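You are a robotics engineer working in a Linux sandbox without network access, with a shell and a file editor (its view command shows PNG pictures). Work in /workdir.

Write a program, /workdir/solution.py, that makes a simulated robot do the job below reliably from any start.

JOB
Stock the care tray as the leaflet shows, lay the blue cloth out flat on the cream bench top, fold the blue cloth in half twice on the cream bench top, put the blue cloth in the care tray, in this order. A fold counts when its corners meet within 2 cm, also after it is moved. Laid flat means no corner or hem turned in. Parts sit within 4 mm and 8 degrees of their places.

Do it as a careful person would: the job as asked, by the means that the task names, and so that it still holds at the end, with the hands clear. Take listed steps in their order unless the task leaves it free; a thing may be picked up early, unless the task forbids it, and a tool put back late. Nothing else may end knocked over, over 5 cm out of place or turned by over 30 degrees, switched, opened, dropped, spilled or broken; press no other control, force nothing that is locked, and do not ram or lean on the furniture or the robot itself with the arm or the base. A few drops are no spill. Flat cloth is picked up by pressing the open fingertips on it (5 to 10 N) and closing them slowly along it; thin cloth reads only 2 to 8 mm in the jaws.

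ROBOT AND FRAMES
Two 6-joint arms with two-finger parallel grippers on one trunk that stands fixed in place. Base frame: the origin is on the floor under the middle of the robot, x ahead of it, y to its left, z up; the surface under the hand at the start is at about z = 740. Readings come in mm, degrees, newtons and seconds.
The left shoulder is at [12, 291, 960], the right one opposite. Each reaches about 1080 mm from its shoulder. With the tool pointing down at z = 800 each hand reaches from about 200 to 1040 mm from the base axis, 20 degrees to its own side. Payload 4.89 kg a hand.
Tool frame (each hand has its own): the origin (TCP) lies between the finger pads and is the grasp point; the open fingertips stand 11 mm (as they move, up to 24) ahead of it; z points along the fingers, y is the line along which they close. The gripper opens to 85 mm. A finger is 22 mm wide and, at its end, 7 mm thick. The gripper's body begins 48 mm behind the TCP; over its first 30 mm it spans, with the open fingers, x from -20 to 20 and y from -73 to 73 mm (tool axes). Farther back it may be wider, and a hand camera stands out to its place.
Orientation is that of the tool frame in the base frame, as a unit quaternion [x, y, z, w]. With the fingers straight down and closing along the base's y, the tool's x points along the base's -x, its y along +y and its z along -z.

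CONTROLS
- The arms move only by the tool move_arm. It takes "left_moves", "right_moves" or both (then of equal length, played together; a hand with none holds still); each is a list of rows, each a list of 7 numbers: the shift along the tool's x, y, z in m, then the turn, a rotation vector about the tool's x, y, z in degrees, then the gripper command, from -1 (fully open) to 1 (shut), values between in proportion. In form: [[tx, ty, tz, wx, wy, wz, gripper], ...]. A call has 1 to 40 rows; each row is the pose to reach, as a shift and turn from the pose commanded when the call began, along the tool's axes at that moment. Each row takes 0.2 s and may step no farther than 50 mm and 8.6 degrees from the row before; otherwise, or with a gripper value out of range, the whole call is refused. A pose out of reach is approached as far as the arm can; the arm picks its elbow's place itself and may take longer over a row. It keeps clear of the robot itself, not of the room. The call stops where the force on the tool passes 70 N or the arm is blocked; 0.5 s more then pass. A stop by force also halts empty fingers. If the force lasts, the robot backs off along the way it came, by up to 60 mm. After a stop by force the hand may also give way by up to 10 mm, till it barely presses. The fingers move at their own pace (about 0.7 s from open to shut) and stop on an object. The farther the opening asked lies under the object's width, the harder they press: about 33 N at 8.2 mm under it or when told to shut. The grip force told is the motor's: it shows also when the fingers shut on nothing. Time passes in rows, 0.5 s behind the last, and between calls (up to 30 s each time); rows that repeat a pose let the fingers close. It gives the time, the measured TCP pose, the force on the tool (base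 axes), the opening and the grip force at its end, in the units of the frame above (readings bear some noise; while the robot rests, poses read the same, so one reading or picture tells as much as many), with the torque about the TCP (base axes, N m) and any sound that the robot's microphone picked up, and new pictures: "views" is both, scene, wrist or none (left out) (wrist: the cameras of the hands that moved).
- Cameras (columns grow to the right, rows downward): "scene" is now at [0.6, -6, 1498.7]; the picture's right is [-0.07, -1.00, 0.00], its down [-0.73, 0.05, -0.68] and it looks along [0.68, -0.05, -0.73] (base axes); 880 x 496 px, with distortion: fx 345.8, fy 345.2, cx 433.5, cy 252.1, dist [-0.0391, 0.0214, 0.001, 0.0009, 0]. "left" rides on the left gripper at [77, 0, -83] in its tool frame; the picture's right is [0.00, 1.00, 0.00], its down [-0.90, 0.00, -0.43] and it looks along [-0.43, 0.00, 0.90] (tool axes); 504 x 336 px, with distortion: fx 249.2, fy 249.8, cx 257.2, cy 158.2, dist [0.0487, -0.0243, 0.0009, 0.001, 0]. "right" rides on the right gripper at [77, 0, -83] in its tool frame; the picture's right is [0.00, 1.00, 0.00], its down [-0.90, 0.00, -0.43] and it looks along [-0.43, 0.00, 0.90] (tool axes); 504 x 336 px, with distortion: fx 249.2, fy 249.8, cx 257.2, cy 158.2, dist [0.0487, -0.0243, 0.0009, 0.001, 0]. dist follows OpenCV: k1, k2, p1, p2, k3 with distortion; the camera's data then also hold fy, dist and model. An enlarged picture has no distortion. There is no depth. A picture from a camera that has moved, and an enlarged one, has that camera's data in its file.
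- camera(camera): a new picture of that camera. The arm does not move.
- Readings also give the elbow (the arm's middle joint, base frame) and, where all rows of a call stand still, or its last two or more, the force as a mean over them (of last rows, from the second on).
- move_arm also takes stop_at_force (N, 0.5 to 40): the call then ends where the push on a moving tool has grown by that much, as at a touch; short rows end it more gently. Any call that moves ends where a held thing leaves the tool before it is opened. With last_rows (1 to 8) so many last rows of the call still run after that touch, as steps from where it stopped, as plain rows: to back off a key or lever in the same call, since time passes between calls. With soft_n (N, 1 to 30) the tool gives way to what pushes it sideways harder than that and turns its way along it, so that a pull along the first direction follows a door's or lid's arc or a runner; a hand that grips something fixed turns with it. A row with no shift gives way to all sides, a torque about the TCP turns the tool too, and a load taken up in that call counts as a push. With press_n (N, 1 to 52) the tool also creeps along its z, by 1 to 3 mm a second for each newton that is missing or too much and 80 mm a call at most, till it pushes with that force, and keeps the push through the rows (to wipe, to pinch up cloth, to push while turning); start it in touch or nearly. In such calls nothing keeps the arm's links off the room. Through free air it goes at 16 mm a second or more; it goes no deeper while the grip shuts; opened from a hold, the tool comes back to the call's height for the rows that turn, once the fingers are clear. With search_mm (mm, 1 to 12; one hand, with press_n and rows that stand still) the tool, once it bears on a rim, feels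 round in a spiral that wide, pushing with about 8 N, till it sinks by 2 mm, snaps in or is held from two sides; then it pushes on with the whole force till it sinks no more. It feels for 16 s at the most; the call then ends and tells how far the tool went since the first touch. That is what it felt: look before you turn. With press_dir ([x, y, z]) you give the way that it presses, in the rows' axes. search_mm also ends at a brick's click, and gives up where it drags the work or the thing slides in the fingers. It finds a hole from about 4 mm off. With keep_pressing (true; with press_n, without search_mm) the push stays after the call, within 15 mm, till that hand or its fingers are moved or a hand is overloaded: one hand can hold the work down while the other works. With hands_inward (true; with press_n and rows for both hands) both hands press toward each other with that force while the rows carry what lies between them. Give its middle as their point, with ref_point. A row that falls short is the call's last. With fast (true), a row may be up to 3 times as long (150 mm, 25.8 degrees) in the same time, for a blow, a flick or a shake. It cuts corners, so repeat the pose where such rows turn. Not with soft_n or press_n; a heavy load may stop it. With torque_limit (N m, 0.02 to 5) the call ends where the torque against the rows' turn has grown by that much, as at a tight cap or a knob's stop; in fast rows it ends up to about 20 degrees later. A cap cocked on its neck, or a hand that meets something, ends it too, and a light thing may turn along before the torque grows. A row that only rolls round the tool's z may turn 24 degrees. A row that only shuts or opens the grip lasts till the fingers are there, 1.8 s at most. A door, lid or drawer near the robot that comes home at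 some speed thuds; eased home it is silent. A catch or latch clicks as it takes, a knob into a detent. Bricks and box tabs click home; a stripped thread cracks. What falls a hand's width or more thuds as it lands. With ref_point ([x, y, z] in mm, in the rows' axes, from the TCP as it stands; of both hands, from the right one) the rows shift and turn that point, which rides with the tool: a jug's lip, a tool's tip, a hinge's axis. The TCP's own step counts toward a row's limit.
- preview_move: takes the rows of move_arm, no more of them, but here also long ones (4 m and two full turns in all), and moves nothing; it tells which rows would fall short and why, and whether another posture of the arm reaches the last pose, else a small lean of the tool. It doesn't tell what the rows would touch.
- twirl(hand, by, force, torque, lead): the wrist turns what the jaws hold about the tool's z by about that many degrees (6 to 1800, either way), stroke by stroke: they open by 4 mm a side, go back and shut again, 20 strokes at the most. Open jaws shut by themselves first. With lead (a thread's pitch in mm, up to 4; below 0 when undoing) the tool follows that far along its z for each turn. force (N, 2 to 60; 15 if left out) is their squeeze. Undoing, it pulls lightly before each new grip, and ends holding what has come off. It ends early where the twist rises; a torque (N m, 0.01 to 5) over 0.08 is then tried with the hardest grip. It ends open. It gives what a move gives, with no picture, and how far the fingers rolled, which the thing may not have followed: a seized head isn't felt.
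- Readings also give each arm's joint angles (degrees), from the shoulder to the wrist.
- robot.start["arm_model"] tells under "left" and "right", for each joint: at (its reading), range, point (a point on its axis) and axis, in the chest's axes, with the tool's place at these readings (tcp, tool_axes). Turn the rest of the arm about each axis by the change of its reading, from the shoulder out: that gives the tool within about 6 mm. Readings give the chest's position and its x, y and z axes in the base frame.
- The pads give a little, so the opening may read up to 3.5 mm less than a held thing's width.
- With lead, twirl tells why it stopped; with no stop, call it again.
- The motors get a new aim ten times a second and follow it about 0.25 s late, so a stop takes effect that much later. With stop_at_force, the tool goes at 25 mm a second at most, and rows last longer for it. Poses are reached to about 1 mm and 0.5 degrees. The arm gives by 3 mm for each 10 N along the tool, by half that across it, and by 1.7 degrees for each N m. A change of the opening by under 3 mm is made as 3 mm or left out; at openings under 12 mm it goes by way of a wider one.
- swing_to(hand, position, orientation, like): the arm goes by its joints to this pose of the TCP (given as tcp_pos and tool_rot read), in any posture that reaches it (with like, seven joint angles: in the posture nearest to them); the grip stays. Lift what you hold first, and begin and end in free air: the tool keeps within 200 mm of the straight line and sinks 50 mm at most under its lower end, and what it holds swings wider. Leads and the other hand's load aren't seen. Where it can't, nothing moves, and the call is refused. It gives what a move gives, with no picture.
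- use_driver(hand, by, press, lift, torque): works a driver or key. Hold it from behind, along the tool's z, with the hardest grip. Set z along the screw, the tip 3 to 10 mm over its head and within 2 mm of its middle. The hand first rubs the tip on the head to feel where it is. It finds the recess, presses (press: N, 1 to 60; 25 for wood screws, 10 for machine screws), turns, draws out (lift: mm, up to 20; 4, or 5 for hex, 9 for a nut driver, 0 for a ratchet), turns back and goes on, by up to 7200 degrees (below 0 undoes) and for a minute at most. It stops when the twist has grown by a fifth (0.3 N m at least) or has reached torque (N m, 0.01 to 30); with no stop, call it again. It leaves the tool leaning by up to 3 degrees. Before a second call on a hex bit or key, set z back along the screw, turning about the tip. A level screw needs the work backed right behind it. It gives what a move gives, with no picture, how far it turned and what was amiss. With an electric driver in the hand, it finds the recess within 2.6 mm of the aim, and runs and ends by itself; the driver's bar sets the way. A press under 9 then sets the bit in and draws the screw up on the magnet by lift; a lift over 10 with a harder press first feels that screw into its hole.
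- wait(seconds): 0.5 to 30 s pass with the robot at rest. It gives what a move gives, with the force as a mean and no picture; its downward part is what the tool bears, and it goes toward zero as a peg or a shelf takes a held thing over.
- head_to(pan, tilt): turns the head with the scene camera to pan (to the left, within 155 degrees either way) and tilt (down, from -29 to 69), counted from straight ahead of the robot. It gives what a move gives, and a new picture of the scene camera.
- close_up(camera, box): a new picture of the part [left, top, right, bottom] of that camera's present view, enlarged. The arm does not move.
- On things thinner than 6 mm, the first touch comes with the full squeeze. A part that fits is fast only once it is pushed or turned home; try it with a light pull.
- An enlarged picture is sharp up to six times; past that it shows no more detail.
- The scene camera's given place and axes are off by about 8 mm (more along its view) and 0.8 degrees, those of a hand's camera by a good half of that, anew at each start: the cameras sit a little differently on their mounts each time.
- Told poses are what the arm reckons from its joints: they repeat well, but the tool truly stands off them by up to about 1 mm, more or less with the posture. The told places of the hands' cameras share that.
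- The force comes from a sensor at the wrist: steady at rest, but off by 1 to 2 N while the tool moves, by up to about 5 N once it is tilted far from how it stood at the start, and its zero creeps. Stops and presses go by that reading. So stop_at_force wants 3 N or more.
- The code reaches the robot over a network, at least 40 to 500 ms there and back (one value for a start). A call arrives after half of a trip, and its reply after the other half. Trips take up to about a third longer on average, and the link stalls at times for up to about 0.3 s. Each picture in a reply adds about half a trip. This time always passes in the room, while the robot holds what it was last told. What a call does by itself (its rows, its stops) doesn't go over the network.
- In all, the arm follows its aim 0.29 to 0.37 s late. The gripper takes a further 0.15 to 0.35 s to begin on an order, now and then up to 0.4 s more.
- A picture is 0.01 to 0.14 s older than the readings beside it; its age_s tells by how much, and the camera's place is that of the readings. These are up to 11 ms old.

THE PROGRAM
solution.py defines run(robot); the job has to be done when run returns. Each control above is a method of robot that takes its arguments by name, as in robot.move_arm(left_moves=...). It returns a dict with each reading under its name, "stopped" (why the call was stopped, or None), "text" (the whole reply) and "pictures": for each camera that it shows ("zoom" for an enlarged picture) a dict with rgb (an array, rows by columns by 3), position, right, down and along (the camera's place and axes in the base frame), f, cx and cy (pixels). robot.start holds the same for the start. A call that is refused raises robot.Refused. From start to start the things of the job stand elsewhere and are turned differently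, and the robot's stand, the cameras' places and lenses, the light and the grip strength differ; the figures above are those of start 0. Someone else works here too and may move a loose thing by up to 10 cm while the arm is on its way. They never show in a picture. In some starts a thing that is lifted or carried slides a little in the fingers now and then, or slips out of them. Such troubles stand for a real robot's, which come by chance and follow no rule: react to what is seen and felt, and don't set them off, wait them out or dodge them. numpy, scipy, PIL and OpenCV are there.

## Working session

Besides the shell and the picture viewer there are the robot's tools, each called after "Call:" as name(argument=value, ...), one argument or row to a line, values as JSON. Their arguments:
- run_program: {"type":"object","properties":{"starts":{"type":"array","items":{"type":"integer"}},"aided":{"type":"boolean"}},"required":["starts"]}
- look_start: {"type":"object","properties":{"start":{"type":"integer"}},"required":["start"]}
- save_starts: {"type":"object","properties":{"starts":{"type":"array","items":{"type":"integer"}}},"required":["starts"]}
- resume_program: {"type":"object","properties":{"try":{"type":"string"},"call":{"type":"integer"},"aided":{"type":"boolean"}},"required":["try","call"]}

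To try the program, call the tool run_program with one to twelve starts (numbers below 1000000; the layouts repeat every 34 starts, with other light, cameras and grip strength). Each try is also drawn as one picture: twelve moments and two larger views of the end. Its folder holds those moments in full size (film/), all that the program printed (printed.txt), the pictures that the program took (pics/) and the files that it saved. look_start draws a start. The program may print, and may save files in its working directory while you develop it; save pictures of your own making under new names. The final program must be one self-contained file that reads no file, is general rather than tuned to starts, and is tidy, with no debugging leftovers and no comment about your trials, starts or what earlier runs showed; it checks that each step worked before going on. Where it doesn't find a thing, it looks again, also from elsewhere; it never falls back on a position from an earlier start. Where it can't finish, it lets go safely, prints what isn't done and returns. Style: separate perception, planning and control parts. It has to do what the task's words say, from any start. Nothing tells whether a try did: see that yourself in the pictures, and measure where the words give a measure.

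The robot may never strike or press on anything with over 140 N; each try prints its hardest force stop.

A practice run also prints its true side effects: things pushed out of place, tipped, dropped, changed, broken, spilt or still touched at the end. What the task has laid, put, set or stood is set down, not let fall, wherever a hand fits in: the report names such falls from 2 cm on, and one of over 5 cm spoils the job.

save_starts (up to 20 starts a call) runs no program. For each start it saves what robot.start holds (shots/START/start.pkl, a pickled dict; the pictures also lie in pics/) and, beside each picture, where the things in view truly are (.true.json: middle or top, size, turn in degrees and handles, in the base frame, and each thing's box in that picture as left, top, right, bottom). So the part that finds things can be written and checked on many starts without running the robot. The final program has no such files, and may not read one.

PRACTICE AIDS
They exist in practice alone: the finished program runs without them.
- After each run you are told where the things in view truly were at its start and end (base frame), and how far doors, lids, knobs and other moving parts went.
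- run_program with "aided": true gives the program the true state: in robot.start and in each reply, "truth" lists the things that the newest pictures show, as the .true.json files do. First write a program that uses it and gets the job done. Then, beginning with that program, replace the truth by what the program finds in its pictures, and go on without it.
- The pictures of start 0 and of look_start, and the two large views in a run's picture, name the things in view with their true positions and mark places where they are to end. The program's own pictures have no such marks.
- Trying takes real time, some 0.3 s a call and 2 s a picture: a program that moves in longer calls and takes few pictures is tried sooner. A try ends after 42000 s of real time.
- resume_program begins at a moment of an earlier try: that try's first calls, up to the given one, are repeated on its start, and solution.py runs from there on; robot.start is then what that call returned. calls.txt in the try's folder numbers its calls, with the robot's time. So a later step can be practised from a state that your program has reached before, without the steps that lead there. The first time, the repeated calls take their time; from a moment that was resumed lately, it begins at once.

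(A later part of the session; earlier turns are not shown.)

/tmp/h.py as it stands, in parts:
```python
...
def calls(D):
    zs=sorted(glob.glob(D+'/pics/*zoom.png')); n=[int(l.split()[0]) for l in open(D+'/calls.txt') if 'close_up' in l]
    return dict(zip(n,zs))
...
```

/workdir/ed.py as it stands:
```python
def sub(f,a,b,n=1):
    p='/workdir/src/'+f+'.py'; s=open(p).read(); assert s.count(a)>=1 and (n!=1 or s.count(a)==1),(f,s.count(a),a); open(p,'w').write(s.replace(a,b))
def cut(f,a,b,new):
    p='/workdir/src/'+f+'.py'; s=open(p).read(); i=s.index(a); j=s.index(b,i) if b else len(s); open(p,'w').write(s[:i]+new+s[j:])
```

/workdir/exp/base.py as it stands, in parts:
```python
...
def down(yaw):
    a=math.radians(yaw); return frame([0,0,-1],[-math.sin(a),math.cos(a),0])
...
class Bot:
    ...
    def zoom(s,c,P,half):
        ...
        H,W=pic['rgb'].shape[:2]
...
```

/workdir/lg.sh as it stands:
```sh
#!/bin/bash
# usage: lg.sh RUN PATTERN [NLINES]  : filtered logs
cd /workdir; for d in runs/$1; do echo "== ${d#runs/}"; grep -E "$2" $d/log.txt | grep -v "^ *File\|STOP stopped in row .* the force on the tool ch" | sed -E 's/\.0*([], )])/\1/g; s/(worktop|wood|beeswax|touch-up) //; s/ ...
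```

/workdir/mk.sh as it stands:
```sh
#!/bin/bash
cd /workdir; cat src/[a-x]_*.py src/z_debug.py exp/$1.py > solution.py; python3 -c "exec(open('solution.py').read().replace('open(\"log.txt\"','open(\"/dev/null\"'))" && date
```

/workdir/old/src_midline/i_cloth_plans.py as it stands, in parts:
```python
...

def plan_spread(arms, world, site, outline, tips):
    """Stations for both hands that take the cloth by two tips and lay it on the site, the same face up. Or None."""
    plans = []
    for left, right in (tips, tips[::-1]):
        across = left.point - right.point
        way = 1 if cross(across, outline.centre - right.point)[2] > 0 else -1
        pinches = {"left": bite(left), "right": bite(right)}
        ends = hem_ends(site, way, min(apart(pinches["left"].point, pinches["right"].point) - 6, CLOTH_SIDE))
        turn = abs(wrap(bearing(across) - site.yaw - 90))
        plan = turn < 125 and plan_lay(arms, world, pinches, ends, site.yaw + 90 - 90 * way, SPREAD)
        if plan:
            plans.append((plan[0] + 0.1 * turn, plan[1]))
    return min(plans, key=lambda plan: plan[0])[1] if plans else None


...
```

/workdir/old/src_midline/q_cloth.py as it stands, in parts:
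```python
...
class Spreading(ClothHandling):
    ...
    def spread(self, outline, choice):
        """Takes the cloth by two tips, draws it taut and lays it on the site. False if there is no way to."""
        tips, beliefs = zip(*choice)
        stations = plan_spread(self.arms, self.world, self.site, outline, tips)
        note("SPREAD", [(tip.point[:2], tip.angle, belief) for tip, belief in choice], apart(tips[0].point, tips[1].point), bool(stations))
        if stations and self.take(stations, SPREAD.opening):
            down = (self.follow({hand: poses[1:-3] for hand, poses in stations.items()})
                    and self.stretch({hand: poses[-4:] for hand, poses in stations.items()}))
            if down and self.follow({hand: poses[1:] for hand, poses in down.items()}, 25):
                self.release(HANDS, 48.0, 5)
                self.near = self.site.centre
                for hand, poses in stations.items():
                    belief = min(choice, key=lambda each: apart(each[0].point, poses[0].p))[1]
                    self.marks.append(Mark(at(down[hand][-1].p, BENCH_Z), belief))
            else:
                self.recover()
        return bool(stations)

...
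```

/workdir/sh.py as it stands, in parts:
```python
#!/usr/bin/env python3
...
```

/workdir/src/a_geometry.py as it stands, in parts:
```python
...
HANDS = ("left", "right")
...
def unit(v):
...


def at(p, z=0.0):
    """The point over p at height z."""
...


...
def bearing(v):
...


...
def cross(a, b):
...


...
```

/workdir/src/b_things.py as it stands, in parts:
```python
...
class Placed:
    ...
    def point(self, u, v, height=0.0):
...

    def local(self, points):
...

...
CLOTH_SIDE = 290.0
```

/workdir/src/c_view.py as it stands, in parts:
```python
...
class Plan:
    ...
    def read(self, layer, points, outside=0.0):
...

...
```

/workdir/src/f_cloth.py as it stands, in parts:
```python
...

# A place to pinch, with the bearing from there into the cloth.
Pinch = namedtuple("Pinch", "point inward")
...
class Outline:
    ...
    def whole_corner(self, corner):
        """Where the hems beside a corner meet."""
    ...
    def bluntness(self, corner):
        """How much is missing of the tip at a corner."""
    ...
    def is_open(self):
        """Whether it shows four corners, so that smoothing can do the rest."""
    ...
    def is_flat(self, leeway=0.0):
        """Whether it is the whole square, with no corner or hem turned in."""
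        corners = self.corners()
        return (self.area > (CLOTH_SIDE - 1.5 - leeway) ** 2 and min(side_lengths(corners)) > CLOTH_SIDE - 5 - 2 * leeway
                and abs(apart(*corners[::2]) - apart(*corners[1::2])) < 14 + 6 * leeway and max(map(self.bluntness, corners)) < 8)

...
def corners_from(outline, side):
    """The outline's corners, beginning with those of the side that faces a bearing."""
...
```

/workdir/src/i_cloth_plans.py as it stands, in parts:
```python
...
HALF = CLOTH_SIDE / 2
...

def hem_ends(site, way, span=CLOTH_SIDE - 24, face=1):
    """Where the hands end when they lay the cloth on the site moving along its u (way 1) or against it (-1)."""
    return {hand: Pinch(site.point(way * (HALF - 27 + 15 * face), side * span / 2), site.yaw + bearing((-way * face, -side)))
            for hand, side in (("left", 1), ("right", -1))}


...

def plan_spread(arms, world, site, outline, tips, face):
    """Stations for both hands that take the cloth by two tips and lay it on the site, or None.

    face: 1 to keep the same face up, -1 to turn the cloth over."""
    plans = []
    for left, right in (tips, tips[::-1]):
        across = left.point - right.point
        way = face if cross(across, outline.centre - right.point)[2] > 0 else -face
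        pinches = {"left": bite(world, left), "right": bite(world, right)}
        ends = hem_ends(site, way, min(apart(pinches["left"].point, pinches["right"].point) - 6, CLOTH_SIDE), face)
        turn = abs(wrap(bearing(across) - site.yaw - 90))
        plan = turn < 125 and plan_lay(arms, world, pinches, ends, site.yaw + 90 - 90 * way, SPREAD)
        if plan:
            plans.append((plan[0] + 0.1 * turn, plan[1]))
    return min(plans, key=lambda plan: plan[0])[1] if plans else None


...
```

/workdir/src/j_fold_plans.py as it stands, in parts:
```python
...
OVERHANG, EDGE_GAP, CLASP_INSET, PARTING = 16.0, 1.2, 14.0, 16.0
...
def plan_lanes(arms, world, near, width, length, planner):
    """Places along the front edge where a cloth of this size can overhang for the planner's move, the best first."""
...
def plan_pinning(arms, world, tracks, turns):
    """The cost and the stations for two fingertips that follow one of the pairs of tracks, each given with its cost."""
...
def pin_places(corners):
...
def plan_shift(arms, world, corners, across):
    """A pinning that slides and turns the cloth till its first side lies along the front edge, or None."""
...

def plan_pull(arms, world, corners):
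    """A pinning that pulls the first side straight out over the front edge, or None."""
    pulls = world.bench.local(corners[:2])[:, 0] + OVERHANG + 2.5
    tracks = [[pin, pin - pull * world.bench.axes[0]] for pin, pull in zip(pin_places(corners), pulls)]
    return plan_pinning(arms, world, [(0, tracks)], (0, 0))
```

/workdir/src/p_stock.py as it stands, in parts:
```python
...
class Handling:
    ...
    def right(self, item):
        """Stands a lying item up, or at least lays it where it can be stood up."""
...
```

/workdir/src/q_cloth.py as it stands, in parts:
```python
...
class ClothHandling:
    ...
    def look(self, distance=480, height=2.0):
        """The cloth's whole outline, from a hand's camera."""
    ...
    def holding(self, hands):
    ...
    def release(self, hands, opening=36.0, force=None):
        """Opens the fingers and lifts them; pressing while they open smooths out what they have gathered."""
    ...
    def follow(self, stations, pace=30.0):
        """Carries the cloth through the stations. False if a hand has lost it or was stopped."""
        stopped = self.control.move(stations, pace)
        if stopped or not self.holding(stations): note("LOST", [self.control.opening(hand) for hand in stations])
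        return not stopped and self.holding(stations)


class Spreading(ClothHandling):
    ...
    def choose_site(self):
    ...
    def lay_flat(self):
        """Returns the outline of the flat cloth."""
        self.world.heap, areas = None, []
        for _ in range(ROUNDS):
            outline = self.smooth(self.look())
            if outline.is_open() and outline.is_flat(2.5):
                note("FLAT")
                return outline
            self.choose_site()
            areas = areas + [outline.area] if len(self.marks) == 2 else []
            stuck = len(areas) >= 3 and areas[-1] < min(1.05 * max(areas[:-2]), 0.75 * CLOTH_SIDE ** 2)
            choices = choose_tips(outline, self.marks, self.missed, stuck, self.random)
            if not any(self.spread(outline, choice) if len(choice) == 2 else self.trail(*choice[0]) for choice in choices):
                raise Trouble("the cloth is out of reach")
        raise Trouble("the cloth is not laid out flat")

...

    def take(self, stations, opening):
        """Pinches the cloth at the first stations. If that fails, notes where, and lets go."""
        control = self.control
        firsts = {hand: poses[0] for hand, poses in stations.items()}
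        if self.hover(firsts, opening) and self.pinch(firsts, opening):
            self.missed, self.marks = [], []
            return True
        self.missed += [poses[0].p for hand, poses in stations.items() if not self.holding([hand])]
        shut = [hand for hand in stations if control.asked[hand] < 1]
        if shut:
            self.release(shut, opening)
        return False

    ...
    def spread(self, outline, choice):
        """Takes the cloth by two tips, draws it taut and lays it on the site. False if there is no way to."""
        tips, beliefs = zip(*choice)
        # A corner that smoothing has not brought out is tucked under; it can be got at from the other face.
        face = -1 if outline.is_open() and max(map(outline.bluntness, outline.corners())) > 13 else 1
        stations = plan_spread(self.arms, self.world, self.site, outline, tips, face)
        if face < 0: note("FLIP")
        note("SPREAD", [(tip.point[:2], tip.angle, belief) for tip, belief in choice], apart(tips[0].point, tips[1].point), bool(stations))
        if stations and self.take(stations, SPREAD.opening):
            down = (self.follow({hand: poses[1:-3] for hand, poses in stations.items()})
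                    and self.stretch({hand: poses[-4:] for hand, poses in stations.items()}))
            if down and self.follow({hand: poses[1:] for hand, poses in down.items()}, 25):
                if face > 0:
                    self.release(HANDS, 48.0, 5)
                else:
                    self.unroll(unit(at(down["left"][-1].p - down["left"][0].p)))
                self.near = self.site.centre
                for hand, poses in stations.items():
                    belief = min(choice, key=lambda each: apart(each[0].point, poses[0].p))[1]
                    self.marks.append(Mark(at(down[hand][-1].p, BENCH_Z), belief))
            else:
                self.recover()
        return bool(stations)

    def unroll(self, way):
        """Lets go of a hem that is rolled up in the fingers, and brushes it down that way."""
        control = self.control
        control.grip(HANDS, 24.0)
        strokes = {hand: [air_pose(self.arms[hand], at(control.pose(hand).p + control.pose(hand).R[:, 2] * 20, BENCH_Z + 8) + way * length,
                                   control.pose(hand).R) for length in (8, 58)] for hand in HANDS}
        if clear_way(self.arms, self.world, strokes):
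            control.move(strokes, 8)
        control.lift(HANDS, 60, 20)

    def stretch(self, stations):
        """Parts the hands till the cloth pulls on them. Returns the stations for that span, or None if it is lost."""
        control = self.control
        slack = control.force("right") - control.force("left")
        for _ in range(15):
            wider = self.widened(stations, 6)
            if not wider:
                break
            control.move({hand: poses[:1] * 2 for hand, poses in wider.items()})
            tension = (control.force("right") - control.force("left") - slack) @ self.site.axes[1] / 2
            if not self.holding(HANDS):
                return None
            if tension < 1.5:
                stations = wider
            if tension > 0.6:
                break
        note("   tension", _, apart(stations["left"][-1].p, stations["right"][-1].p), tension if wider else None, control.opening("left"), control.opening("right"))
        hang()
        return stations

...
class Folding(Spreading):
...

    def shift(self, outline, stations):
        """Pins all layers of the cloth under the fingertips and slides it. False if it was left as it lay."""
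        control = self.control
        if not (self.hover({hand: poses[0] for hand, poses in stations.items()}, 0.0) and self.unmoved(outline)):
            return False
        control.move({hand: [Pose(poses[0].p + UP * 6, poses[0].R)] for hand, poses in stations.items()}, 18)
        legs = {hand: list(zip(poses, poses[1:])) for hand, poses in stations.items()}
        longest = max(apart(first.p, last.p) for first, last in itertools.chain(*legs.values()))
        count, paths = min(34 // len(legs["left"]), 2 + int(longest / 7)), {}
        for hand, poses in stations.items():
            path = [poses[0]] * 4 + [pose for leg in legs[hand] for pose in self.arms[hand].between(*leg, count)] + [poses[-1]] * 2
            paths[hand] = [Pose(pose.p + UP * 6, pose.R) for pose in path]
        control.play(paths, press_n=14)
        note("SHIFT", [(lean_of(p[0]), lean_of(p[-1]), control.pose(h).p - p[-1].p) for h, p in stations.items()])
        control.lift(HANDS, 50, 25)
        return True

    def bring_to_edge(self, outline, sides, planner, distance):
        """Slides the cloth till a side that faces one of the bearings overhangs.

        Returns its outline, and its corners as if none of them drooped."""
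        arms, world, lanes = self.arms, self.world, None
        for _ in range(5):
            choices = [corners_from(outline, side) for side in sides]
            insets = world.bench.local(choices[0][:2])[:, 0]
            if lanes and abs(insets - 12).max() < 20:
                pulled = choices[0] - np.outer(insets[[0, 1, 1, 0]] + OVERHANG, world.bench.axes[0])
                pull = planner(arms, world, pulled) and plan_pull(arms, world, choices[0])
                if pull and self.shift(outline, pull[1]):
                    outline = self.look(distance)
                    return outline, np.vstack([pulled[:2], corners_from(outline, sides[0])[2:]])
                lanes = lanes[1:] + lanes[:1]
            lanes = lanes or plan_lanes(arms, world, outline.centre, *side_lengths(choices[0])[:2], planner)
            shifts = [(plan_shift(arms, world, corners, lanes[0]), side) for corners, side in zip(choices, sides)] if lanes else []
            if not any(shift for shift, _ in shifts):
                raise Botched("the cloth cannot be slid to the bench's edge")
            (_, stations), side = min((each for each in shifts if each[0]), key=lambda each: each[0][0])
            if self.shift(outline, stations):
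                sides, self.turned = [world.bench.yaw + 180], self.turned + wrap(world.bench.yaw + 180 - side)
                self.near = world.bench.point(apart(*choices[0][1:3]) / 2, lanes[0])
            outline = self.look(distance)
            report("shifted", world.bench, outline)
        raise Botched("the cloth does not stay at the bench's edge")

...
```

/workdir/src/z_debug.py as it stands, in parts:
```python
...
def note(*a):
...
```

View /workdir/v/a.png

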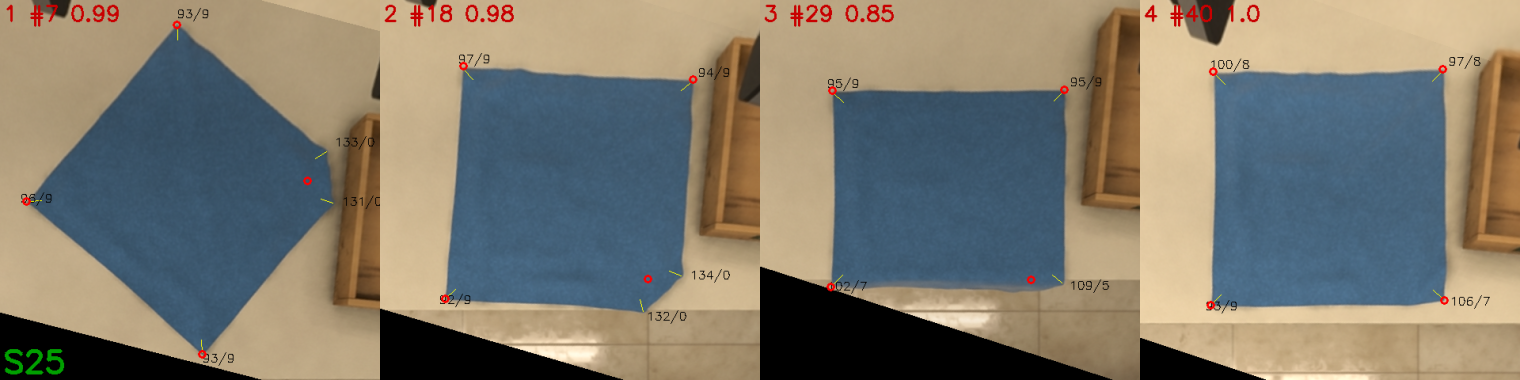

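```bash
cd /workdir && cat > /tmp/e.py <<'E'
from ed import *
q='src/q_cloth.py'; i='src/i_cloth_plans.py'; j='src/j_fold_plans.py'
sub(q,'''        # A corner that smoothing has not brought out is tucked under; it can be got at from the other face.
        face = -1 if outline.is_open() and max(map(outline.bluntness, outline.corners())) > 13 else 1
        stations = plan_spread(self.arms, self.world, self.site, outline, tips, face)
        if face < 0: note("FLIP")
''','''        stations = plan_spread(self.arms, self.world, self.site, outline, tips)
''')
sub(q,'''        tips, beliefs = zip(*choice)
''','''        tips = [tip for tip, _ in choice]
''')
sub(q,'''                if face > 0:
                    self.release(HANDS, 48.0, 5)
                else:
                    self.unroll(unit(at(down["left"][-1].p - down["left"][0].p)))
''','''                self.release(HANDS, 48.0, 5)
''')
cut(q,'    def unroll(self, way):','    def stretch(self','')
s=open(q).read()
a=s.index('    def shift(self, outline'); b=s.index('    def bring_to_edge')
sh=s[a:b]; s=s[:a]+s[b:]
s=s.replace('''        return not stopped and self.holding(stations)

''','''        return not stopped and self.holding(stations)

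'''+sh,1)
open(q,'w').write(s)
sub(q,'''        self.world.heap, areas = None, []
''','''        self.world.heap, areas, scrapes = None, [], 0
''')
sub(q,'''            self.choose_site()
            areas = areas''','''            scrapes = scrapes + 1 if scrapes < 2 and outline.is_open() and self.scrape(outline) else 0
            if scrapes:
                continue
            self.choose_site()
            areas = areas''')
sub(q,'''    def take(self, stations, opening):''','''    def scrape(self, outline):
        """Lets a corner that is tucked under hang over the front edge and draws it back, which turns it out.

        False if there is no such corner or no way to."""
        arms, world, corners = self.arms, self.world, outline.corners()
        ear, index = max((outline.bluntness(corner), index) for index, corner in enumerate(corners))
        lanes = plan_lanes(arms, world, outline.centre, CLOTH_SIDE, CLOTH_SIDE, plan_fold) if ear >= SMALLEST_EAR else []
        shifts = [plan_shift(arms, world, np.roll(corners, -first, 0), lane) for first in (index, index - 1) for lane in lanes[:1]]
        note("SCRAPE", ear, lanes, [bool(s) for s in shifts])
        if not any(shifts):
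            return False
        self.marks = []
        if self.shift(outline, min(filter(None, shifts), key=lambda shift: shift[0])[1]):
            self.near, overhang = world.bench.point(HALF, lanes[0]), 1.4 * max(ear, 20) + 18
            outline = self.look()
            corners = np.array([outline.whole_corner(corner) for corner in corners_from(outline, world.bench.yaw + 180)])
            pull = abs(world.bench.local(corners[:2])[:, 0]).max() < 45 and plan_pull(arms, world, corners, overhang)
            if pull and self.shift(outline, pull[1]):
                outline = self.look()
                draw = plan_draw_back(arms, world, corners_from(outline, world.bench.yaw + 180), overhang + 25)
                if draw:
                    self.shift(outline, draw[1])
        return True

    def take(self, stations, opening):''')
sub(i,'def hem_ends(site, way, span=CLOTH_SIDE - 24, face=1):','def hem_ends(site, way, span=CLOTH_SIDE - 24):')
sub(i,'way * (HALF - 27 + 15 * face), side * span / 2), site.yaw + bearing((-way * face, -side)))','way * (HALF - 12), side * span / 2), site.yaw + bearing((-way, -side)))')
cut(i,'def plan_spread(arms','    plans = []\n    for left, right in (tips','''def plan_spread(arms, world, site, outline, tips):
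    """Stations for both hands that take the cloth by two tips and lay it on the site, or None."""
''')
sub(i,'way = face if cross(across, outline.centre - right.point)[2] > 0 else -face','way = 1 if cross(across, outline.centre - right.point)[2] > 0 else -1')
sub(i,'- 6, CLOTH_SIDE), face)','- 6, CLOTH_SIDE))')
cut(j,'def plan_pull(',None,'''def plan_pull(arms, world, corners, overhang=OVERHANG):
    """A pinning that pulls the first side straight out over the front edge, or None."""
    inward, pulls = world.bench.axes[0], world.bench.local(corners[:2])[:, 0] + overhang + 2.5
    pins = pin_places(corners)[:2] + (overhang - OVERHANG) * inward
    return plan_pinning(arms, world, [(0, [[pin, pin - pull * inward] for pin, pull in zip(pins, pulls)])], (0, 0))


def plan_draw_back(arms, world, corners, length):
    """A pinning that draws the cloth away from the front edge by its far side, or None."""
    tracks = [[pin, pin + length * world.bench.axes[0]] for pin in pin_places(corners)[2:]]
    return plan_pinning(arms, world, [(0, tracks)], (0, 0))
''')
sub('src/f_cloth.py','max(map(self.bluntness, corners)) < 8)','max(map(self.bluntness, corners)) < SMALLEST_EAR)')
sub('src/f_cloth.py','''# A place to pinch, with''','''# A corner that lacks this much of its tip is turned in.
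SMALLEST_EAR = 8.0
# A place to pinch, with''')
E
python3 /tmp/e.py 2>&1 || PYTHONPATH=. python3 /tmp/e.py; cat ed.py; ./mk.sh w1; W=150 ./lg.sh '059_*' 'GAP (fold|stow)' | sed 's/ sil.*//'
```

```text
Traceback (most recent call last):
  File "/tmp/e.py", line 3, in <module>
    sub(q,'''        # A corner that smoothing has not brought out is tucked under; it can be got at from the other face.
    ~~~^^^^^^^^^^^^^^^^^^^^^^^^^^^^^^^^^^^^^^^^^^^^^^^^^^^^^^^^^^^^^^^^^^^^^^^^^^^^^^^^^^^^^^^^^^^^^^^^^^^^^^^^^^^^^^^^^^
  File "/workdir/ed.py", line 2, in sub
    p='/workdir/src/'+f+'.py'; s=open(p).read(); assert s.count(a)>=1 and (n!=1 or s.count(a)==1),(f,s.count(a),a); open(p,'w').write(s.replace(a,b))
                                 ~~~~^^^
FileNotFoundError: [Errno 2] No such file or directory: '/workdir/src/src/q_cloth.py.py'
def sub(f,a,b,n=1):
    p='/workdir/src/'+f+'.py'; s=open(p).read(); assert s.count(a)>=1 and (n!=1 or s.count(a)==1),(f,s.count(a),a); open(p,'w').write(s.replace(a,b))
def cut(f,a,b,new):
    p='/workdir/src/'+f+'.py'; s=open(p).read(); i=s.index(a); j=s.index(b,i) if b else len(s); open(p,'w').write(s[:i]+new+s[j:])
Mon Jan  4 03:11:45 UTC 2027
== 059_start12
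605 #345 GAP fold ((4 [-4,-0,1]) (12 [-11,2,4]))
699 #392 GAP fold 8 [3,0,1,2] [[2,5,1],[-2,6,2],[-3,-1,4]]
804 #440 GAP stow 16 [3,0,1,2] [[14,-5,1],[16,-3,1],[10,-1,6]]
== 059_start15
455 #325 GAP fold ((7 [-5,5,0]) (11 [-7,4,7]))
541 #372 GAP fold 15 [2,0,3,1] [[-4,1,3],[-4,-5,3],[-14,4,5]]
632 #417 GAP stow 13 [2,3,0,1] [[7,-2,3],[6,1,5],[3,-10,7]]
== 059_start16
666 #431 GAP fold ((17 [-7,-3,15]) (6 [1,-3,5]))
751 #475 GAP fold 15 [0,3,2,1] [[-3,1,4],[-3,-0,5],[-9,3,11]]
846 #523 GAP stow 14 [0,3,2,1] [[8,-0,3],[9,-0,4],[9,6,9]]
== 059_start17
784 #437 GAP fold ((5 [2,-1,4]) (18 [-10,1,15]))
881 #481 GAP fold 11 [3,2,1,0] [[0,0,1],[-0,5,3],[-6,-2,9]]
980 #526 GAP stow 13 [3,2,1,0] [[1,-0,1],[3,1,2],[0,8,10]]
== 059_start19
564 #339 GAP fold ((5 [1,5,0]) (6 [-6,-2,0]))
661 #386 GAP fold 10 [0,1,2,3] [[-4,-0,1],[2,7,6],[-0,1,6]]
761 #431 GAP stow 12 [0,1,2,3] [[2,2,1],[10,-5,5],[6,0,5]]
== 059_start20
516 #340 GAP fold ((7 [0,-7,0]) (5 [0,-2,5]))
609 #390 GAP fold 13 [1,2,0,3] [[6,-2,0],[5,0,2],[-6,-3,5]]
708 #435 GAP stow 13 [1,2,0,3] [[-1,-6,0],[3,-7,1],[-1,5,4]]
== 059_start24
600 #347 GAP fold ((5 [4,3,2]) (16 [-10,6,11]))
694 #391 GAP fold 8 [2,3,1,0] [[-8,1,0],[-6,3,1],[-3,-1,4]]
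798 #436 GAP stow 9 [2,3,1,0] [[0,5,0],[4,8,1],[2,3,5]]
== 059_start25
1295 #807 GAP fold ((10 [2,-5,8]) (16 [-3,1,16]))
1385 #851 GAP fold 23 [2,1,0,3] [[-3,-3,5],[-1,-2,7],[-10,-2,21]]
1479 #896 GAP stow 19 [2,1,0,3] [[2,3,6],[2,1,8],[4,10,16]]
== 059_start26
699 #408 GAP fold ((11 [-4,-8,6]) (2 [1,-1,2]))
790 #452 GAP fold 15 [2,1,0,3] [[-8,3,3],[4,-1,6],[-6,1,14]]
886 #497 GAP stow 17 [2,1,0,3] [[3,7,4],[3,-4,6],[6,7,14]]
== 059_start27
== 059_start28
486 #350 GAP fold ((4 [-1,-4,1]) (4 [-3,2,2]))
573 #394 GAP fold 14 [0,3,2,1] [[-3,1,1],[-0,1,6],[-10,-2,9]]
668 #439 GAP stow 14 [0,3,2,1] [[9,-4,0],[10,-8,5],[9,1,10]]
== 059_start29
566 #363 GAP fold ((12 [-8,-9,2]) (12 [-9,-7,2]))
650 #407 GAP fold 12 [2,1,3,0] [[-8,-1,2],[-10,6,2],[-0,3,4]]
740 #452 GAP stow 14 [2,0,3,1] [[6,-3,1],[5,9,1],[-4,7,2]]Traceback (most recent call last):
  File "/tmp/e.py", line 3, in <module>
    sub(q,'''        # A corner that smoothing has not brought out is tucked under; it can be got at from the other face.
    ~~~^^^^^^^^^^^^^^^^^^^^^^^^^^^^^^^^^^^^^^^^^^^^^^^^^^^^^^^^^^^^^^^^^^^^^^^^^^^^^^^^^^^^^^^^^^^^^^^^^^^^^^^^^^^^^^^^^^
            face = -1 if outline.is_open() and max(map(outline.bluntness, outline.corners())) > 13 else 1
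            ^^^^^^^^^^^^^^^^^^^^^^^^^^^^^^^^^^^^^^^^^^^^^^^^^^^^^^^^^^^^^^^^^^^^^^^^^^^^^^^^^^^^^^^^^^^^^
    ...<2 lines>...
    ''','''        stations = plan_spread(self.arms, self.world, self.site, outline, tips)
    ^^^^^^^^^^^^^^^^^^^^^^^^^^^^^^^^^^^^^^^^^^^^^^^^^^^^^^^^^^^^^^^^^^^^^^^^^^^^^^^^^^^^^^
    ''')
    ^^^^
  File "/workdir/ed.py", line 2, in sub
    p='/workdir/src/'+f+'.py'; s=open(p).read(); assert s.count(a)>=1 and (n!=1 or s.count(a)==1),(f,s.count(a),a); open(p,'w').write(s.replace(a,b))
                                 ~~~~^^^
FileNotFoundError: [Errno 2] No such file or directory: '/workdir/src/src/q_cloth.py.py'
```

```bash
cd /workdir && cat > ed.py <<'E'
def _p(f): return f if f.endswith('.py') else '/workdir/src/'+f+'.py'
def sub(f,a,b,n=1):
    p=_p(f); s=open(p).read(); assert s.count(a)>=1 and (n!=1 or s.count(a)==1),(f,s.count(a),a); open(p,'w').write(s.replace(a,b))
def cut(f,a,b,new):
    p=_p(f); s=open(p).read(); i=s.index(a); j=s.index(b,i) if b else len(s); open(p,'w').write(s[:i]+new+s[j:])
E
python3 /tmp/e.py && ./mk.sh w1; ./sh.py 059 25,26,16,12 -7: 7 270
```

```text
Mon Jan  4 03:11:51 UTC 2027
```

View /workdir/v/a.png

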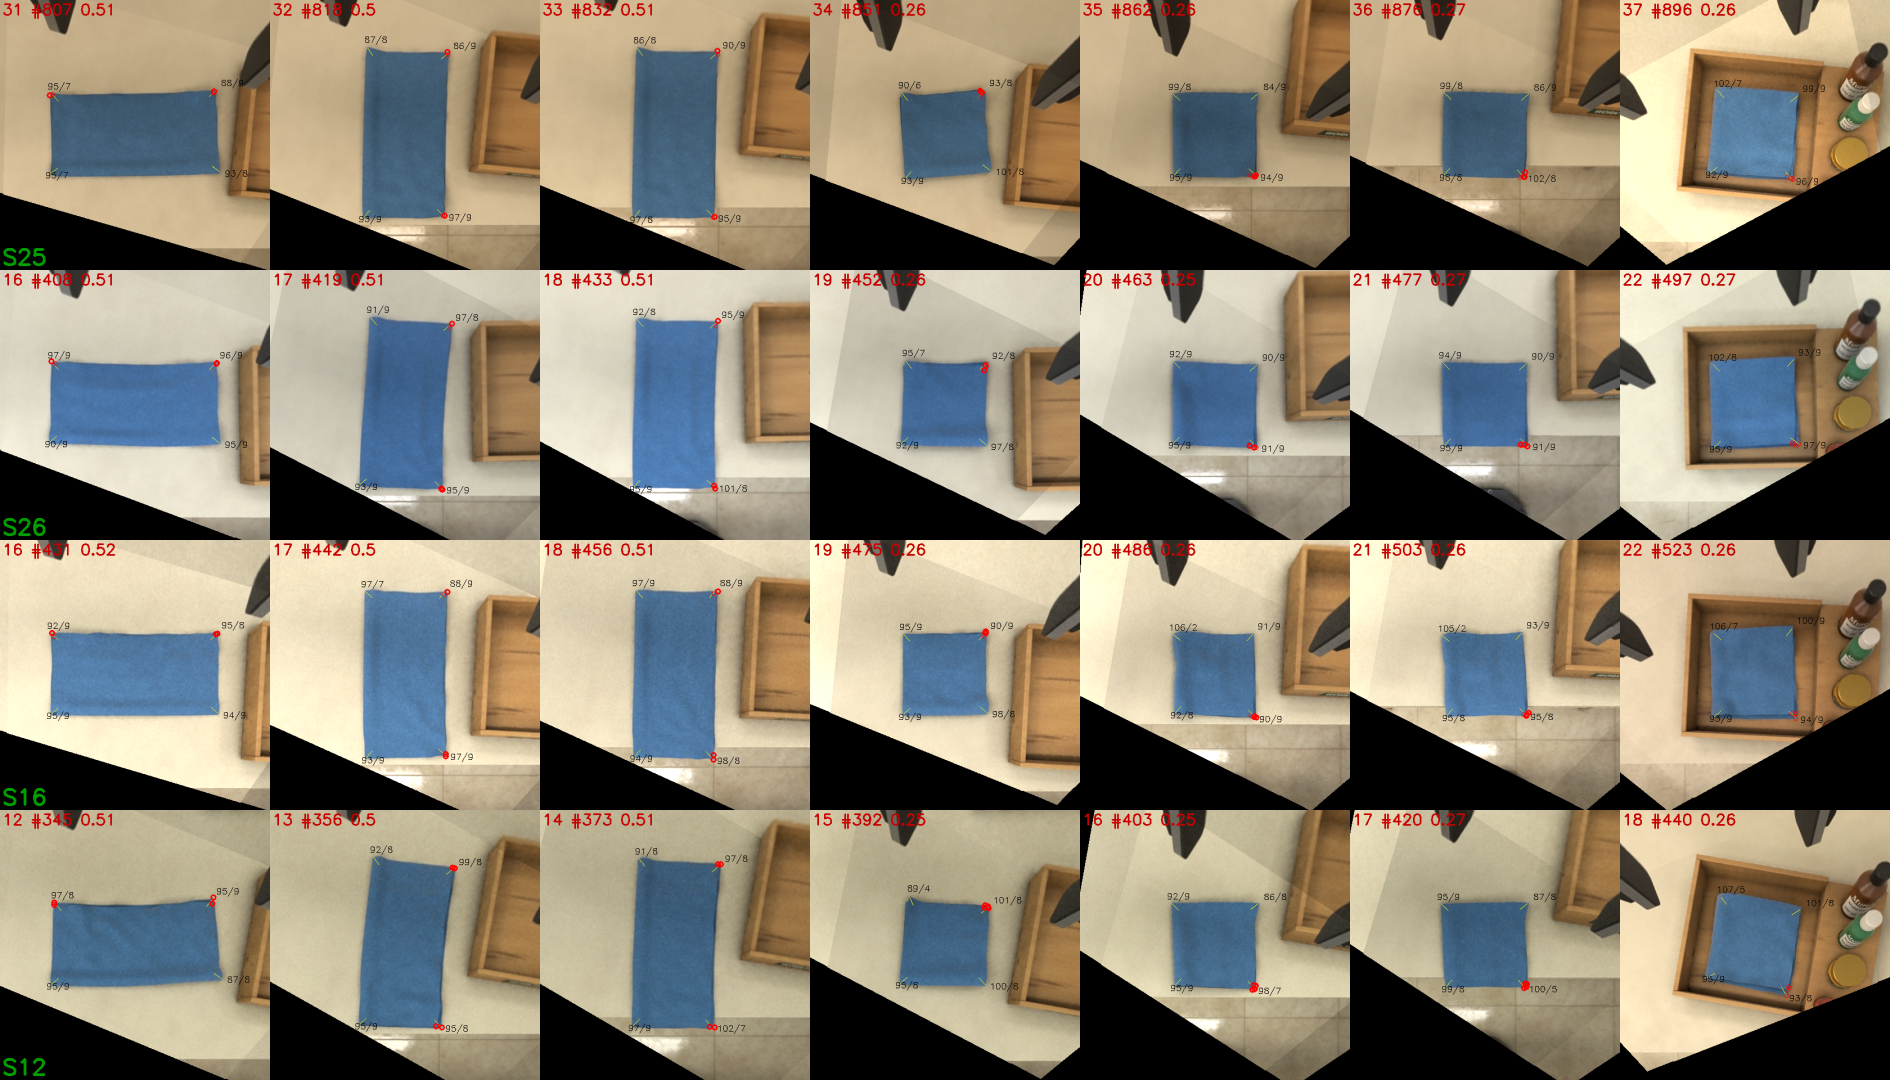

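```bash
cd /workdir && W=210 ./lg.sh '059_start27' '.' 200 | head -50; W=200 ./lg.sh '059_start2[89]' 'label|measure (worktop|wood|bees)|stroke|held' 30
```

```text
== 059_start27
8 #4 leaflet 0.81
54 #47 leaflet 0.80
62 #52 measure oil bottle 0.86 ([866,-64.8,740] [0,0,1]) [1,1.3,-0]
65 #55 measure oil bottle 0.73 ([865,-64.5,740] [-0,0,1]) [-0,1.5,-0]
69 #58 measure oil bottle 0.70 ([866.4,-66.1,740] [0,-0,1]) [1.4,-0.1,0]
69 #58 label 63 60.0
72 #61 measure oil bottle 0.77 ([865.5,-65,740.1] [0,0,1]) [0.5,1.1,0.1]
80 #65 grip 38.4 24.1
86 #73  held 4 true ([1.5,-0.2,3.3] 0 90)
86 #75 tray 0.40 [0.5,-0.6,0] 94.3 ([0.8,0.6,-20] 94)
91 #78 down [-0.4,0.8,-0.3] [-0.5,0,0.7]
98 #85 measure soap bottle 0.93 ([703.4,-323.8,740] [0,0,1]) [0.5,0.3,0]
98 #85 label 266 266.0
101 #88 measure soap bottle 0.81 ([703.8,-324.6,740.2] [-0,-0,1]) [0.7,-0.8,0.2]
109 #92 grip 30.8 24.6
115 #98    STOP stopped in row 15 (right hand): the held thing left the tool; the commanded pose is now the measured one
115 #98 LOST 22.7
124 #103 search soap bottle 0.69 ([603.3,-47.2,746] [0,0,1])
124 #104 measure soap bottle 0.74 ([601.5,-40.2,746] [0,0,1]) [1.5,-0.2,33]
124 #104 search soap bottle 0.78 ([582.3,-8.2,762] [0.5,-0.9,0])
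124 #105 measure soap bottle 0.69 ([584.3,-13.9,762] [0.5,-0.8,0]) [10.7,-15.2,0]
127 #108 measure soap bottle 0.70 ([600.3,-40.2,746] [-0,0,1]) [0.3,-0.2,33]
129 #111 measure soap bottle 0.51 ([620.7,-46,746] [0,-0,1]) [20.7,-6,33]
132 #114 measure soap bottle 0.63 ([601.1,-37.2,746] [0,-0,1]) [1.2,2.8,33]
132 #114 label 273 123.0
134 #117 measure soap bottle 0.66 ([602.5,-56.8,746] [-0,0,1]) [2.5,-16.8,33]
141 #120 search soap bottle 0.35 ([624.8,-64.7,746] [0,0,1])
141 #121 measure soap bottle 0.69 ([627.2,-62.9,746] [-0,-0,1]) [27.2,-22.9,33]
141 #121 search soap bottle 0.83 ([628.3,-82.6,762] [-0.5,0.9,0])
141 #122 measure soap bottle 0.87 ([626.8,-79.7,762] [-0.5,0.8,-0]) [0.4,1.6,-0]
141 #122 righting None
143 #124 search soap bottle 0.33 ([624.8,-64.7,746] [0,0,1])
143 #125 measure soap bottle 0.69 ([627.7,-63,746] [0,-0,1]) [27.7,-23,33]
143 #125 search soap bottle 0.81 ([624.8,-79.1,762] [-0.5,0.9,0])
143 #126 measure soap bottle 0.86 ([626.7,-79.7,761.9] [-0.5,0.8,-0]) [0.2,1.5,-0.1]
143 #126 righting None
145 #128 search soap bottle 0.33 ([624.8,-64.7,746] [0,0,1])
145 #129 measure soap bottle 0.78 ([634.6,-60.6,746] [-0,0,1]) [34.5,-20.6,33]
145 #129 search soap bottle 0.82 ([628.3,-82.6,762] [-0.5,0.9,0])
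145 #130 measure soap bottle 0.81 ([627.3,-80.6,762] [-0.5,0.8,0]) [0.7,0.5,0]
145 #130 righting None
147 #132 search soap bottle 0.34 ([624.8,-64.7,746] [0,0,1])
147 #133 measure soap bottle 0.71 ([619,-67.2,746] [-0,0,1]) [19,-27.1,33]
147 #133 search soap bottle 0.83 ([628.3,-82.6,762] [-0.5,0.9,0])
147 #134 measure soap bottle 0.82 ([626.7,-80.2,762] [-0.5,0.8,-0]) [0.3,1.1,-0]
147 #134 righting None
149 #136 search soap bottle 0.33 ([624.8,-64.7,746] [0,0,1])
149 #137 measure soap bottle 0.73 ([634.3,-62.5,746] [0,0,1]) [34.3,-22.5,33]
149 #137 search soap bottle 0.80 ([628.3,-82.6,762] [-0.5,0.9,0])
== 059_start28
64 #52 measure oil bottle 0.85 ([932.9,-103.7,740] [0,0,1]) [0.9,-0.7,-0]
67 #55 measure oil bottle 0.69 ([932.3,-103.3,740] [-0,0,1]) [0.3,-0.3,-0]
72 #58 measure oil bottle 0.68 ([933.2,-103.9,740.1] [0,-0,1]) [1.2,-1,0.1]
72 #58 label 135 124.0
75 #61 measure oil bottle 0.79 ([932.2,-104.1,740] [0,-0,1]) [0.3,-1.1,-0]
98 #85 measure soap bottle 0.88 ([663.1,-365.9,740] [0,0,1]) [1.1,0.2,-0]
98 #85 label 285 284.0
102 #88 measure soap bottle 0.87 ([662.7,-366.1,740] [-0,0,1]) [0.7,-0.1,-0]
127 #112 measure jar 0.89 ([901.1,-301.4,739.9] [-0,-0,1]) [1.1,-0.4,-0.1]
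129 #115 measure jar 0.82 ([900.4,-301.5,740] [-0,0,1]) [0.3,-0.5,0]
129 #115 label 206 209.0
132 #118 measure jar 0.84 ([900.6,-301.5,739.9] [-0,-0,1]) [0.6,-0.6,-0.1]
155 #142 label None 117.0
181 #169 label None 162.0
== 059_start29
62 #52 measure oil bottle 0.85 ([907.8,-110.5,740] [0,0,1]) [0.8,0.5,0]
64 #55 measure oil bottle 0.80 ([906.9,-108.4,740] [-0,0,1]) [-0.1,2.6,0]
67 #58 measure oil bottle 0.67 ([903.2,-105.1,740] [-0,0,1]) [-3.8,5.9,-0]
67 #58 label 132 120.0
71 #61 measure oil bottle 0.86 ([907.9,-110.8,740] [0,-0,1]) [0.9,0.1,0]
93 #85 measure soap bottle 0.90 ([769.9,-424.1,740.1] [0,0,1]) [1,-0,0.1]
93 #85 label 57 59.0
98 #88 measure soap bottle 0.86 ([768.8,-424.9,740.1] [-0,-0,1]) [-0.3,-1,0.1]
122 #112 measure jar 0.87 ([582,-304.8,739.9] [-0,-0,1]) [1,0.2,-0.1]
124 #115 measure jar 0.87 ([581.9,-303.8,740.1] [-0,0,1]) [0.8,1.3,0.1]
124 #115 label 187 189.0
126 #118 measure jar 0.81 ([581.4,-304.6,740] [0,-0,1]) [0.4,0.4,0]
147 #142 label None 318.0
175 #170 label None 186.0
```

```bash
cd /workdir && cat tile.py; ls runs/059_start28/pics | sed -n 60,90p | grep png | tr '\n' ' '; grep -h "label [0-9]" runs/05[0-9]*/log.txt | awk '{d=($4-$5+540)%360-180; printf "%d ", d}'; grep -n "close_up" runs/059_start28/calls.txt | sed -n 12,22p | cut -c1-150
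```

```text
#!/usr/bin/env python3
import sys, cv2, numpy as np, os
def tile(files,out,cols=2,w=880,label=True):
    ims=[]
    for f in files:
        im=cv2.imread(f) if isinstance(f,str) else f
        im=cv2.resize(im,(w,int(im.shape[0]*w/im.shape[1])),interpolation=cv2.INTER_AREA if w<im.shape[1] else cv2.INTER_CUBIC)
        if label and isinstance(f,str): cv2.putText(im,os.path.basename(f)[:-4],(4,14),0,0.5,(0,0,255),1)
        ims.append(im)
    h=max(i.shape[0] for i in ims)
    ims=[np.vstack([i,np.zeros((h-i.shape[0],w,3),np.uint8)]) for i in ims]
    while len(ims)%cols: ims.append(np.zeros((h,w,3),np.uint8))
    cv2.imwrite(out,np.vstack([np.hstack(ims[r:r+cols]) for r in range(0,len(ims),cols)]))
if __name__=='__main__':
    tile(sys.argv[4:],sys.argv[1],int(sys.argv[2]),int(sys.argv[3]))
049_right.png 050_zoom.png 052_scene.png 053_zoom.png 054_scene.png 055_scene.png 056_zoom.png 059_right.png 060_zoom.png 062_right.png 063_zoom.png 066_right.png 067_zoom.png 069_right.png 070_zoom.png 077_right.png -1 -1 2 -2 -2 -2 -1 -2 -2 2 -1 2 -5 -1 3 -2 -1 -2 0 0 0 3 0 -4 -1 -3 -1 -1 -3 -2 -2 -1 0 -1 0 1 0 4 -1 -1 1 -2 -1 2 -6 -1 3 -2 -1 -1 2 -1 -4 0 -2 -1 -2 0 0 1 -1 -3 2 2 1 -1 -4 -3 3 0 150 11 1 -3 12 -2 -2 40:40 48.5 s close_up
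43:43 51.5 s close_up
46:46 56.2 s close_up
49:49 57.7 s close_up
52:52 64.6 s close_up
55:55 68.0 s close_up
58:58 72.2 s close_up
61:61 75.0 s close_up
67:67 83.8 s close_up
70:70 85.7 s close_up
73:73 88.3 s close_up
```

```bash
cd /workdir && ls runs/059_start29/pics | grep zoom.png | sed -n 12,24p | tr '\n' ' '; ls runs/059_start27/pics | grep zoom.png | sed -n 26,40p | tr '\n' ' '; python3 - <<'E'
import glob,cv2,numpy as np
ims=[]
for s in (28,29):
    z=sorted(glob.glob('runs/059_start%d/pics/*zoom.png'%s))
    n=[l.split()[0] for l in open('runs/059_start%d/calls.txt'%s) if 'close_up' in l]
    for c in ('52','55','58','61'):
        im=cv2.imread(z[n.index(c)]); ims.append(cv2.resize(im,(int(im.shape[1]*330/im.shape[0]),330)))
rows=[np.hstack(ims[:4]),np.hstack(ims[4:])]
z=sorted(glob.glob('runs/059_start27/pics/*zoom.png')); n=[l.split()[0] for l in open('runs/059_start27/calls.txt') if 'close_up' in l]
ims=[cv2.imread(z[n.index(c)]) for c in ('104','105','108','122')]
rows.append(np.hstack([cv2.resize(im,(int(im.shape[1]*330/im.shape[0]),330)) for im in ims]))
w=max(r.shape[1] for r in rows); cv2.imwrite('v/a.png',np.vstack([np.pad(r,((0,0),(0,w-r.shape[1]),(0,0))) for r in rows]))
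E
```

```text
046_zoom.png 050_zoom.png 053_zoom.png 056_zoom.png 060_zoom.png 063_zoom.png 067_zoom.png 070_zoom.png 077_zoom.png 080_zoom.png 084_zoom.png 086_zoom.png 094_zoom.png 102_zoom.png 110_zoom.png 113_zoom.png 122_zoom.png 123_zoom.png 126_zoom.png 130_zoom.png 133_zoom.png 136_zoom.png 141_zoom.png 142_zoom.png 145_zoom.png 146_zoom.png 149_zoom.png 151_zoom.png 
```

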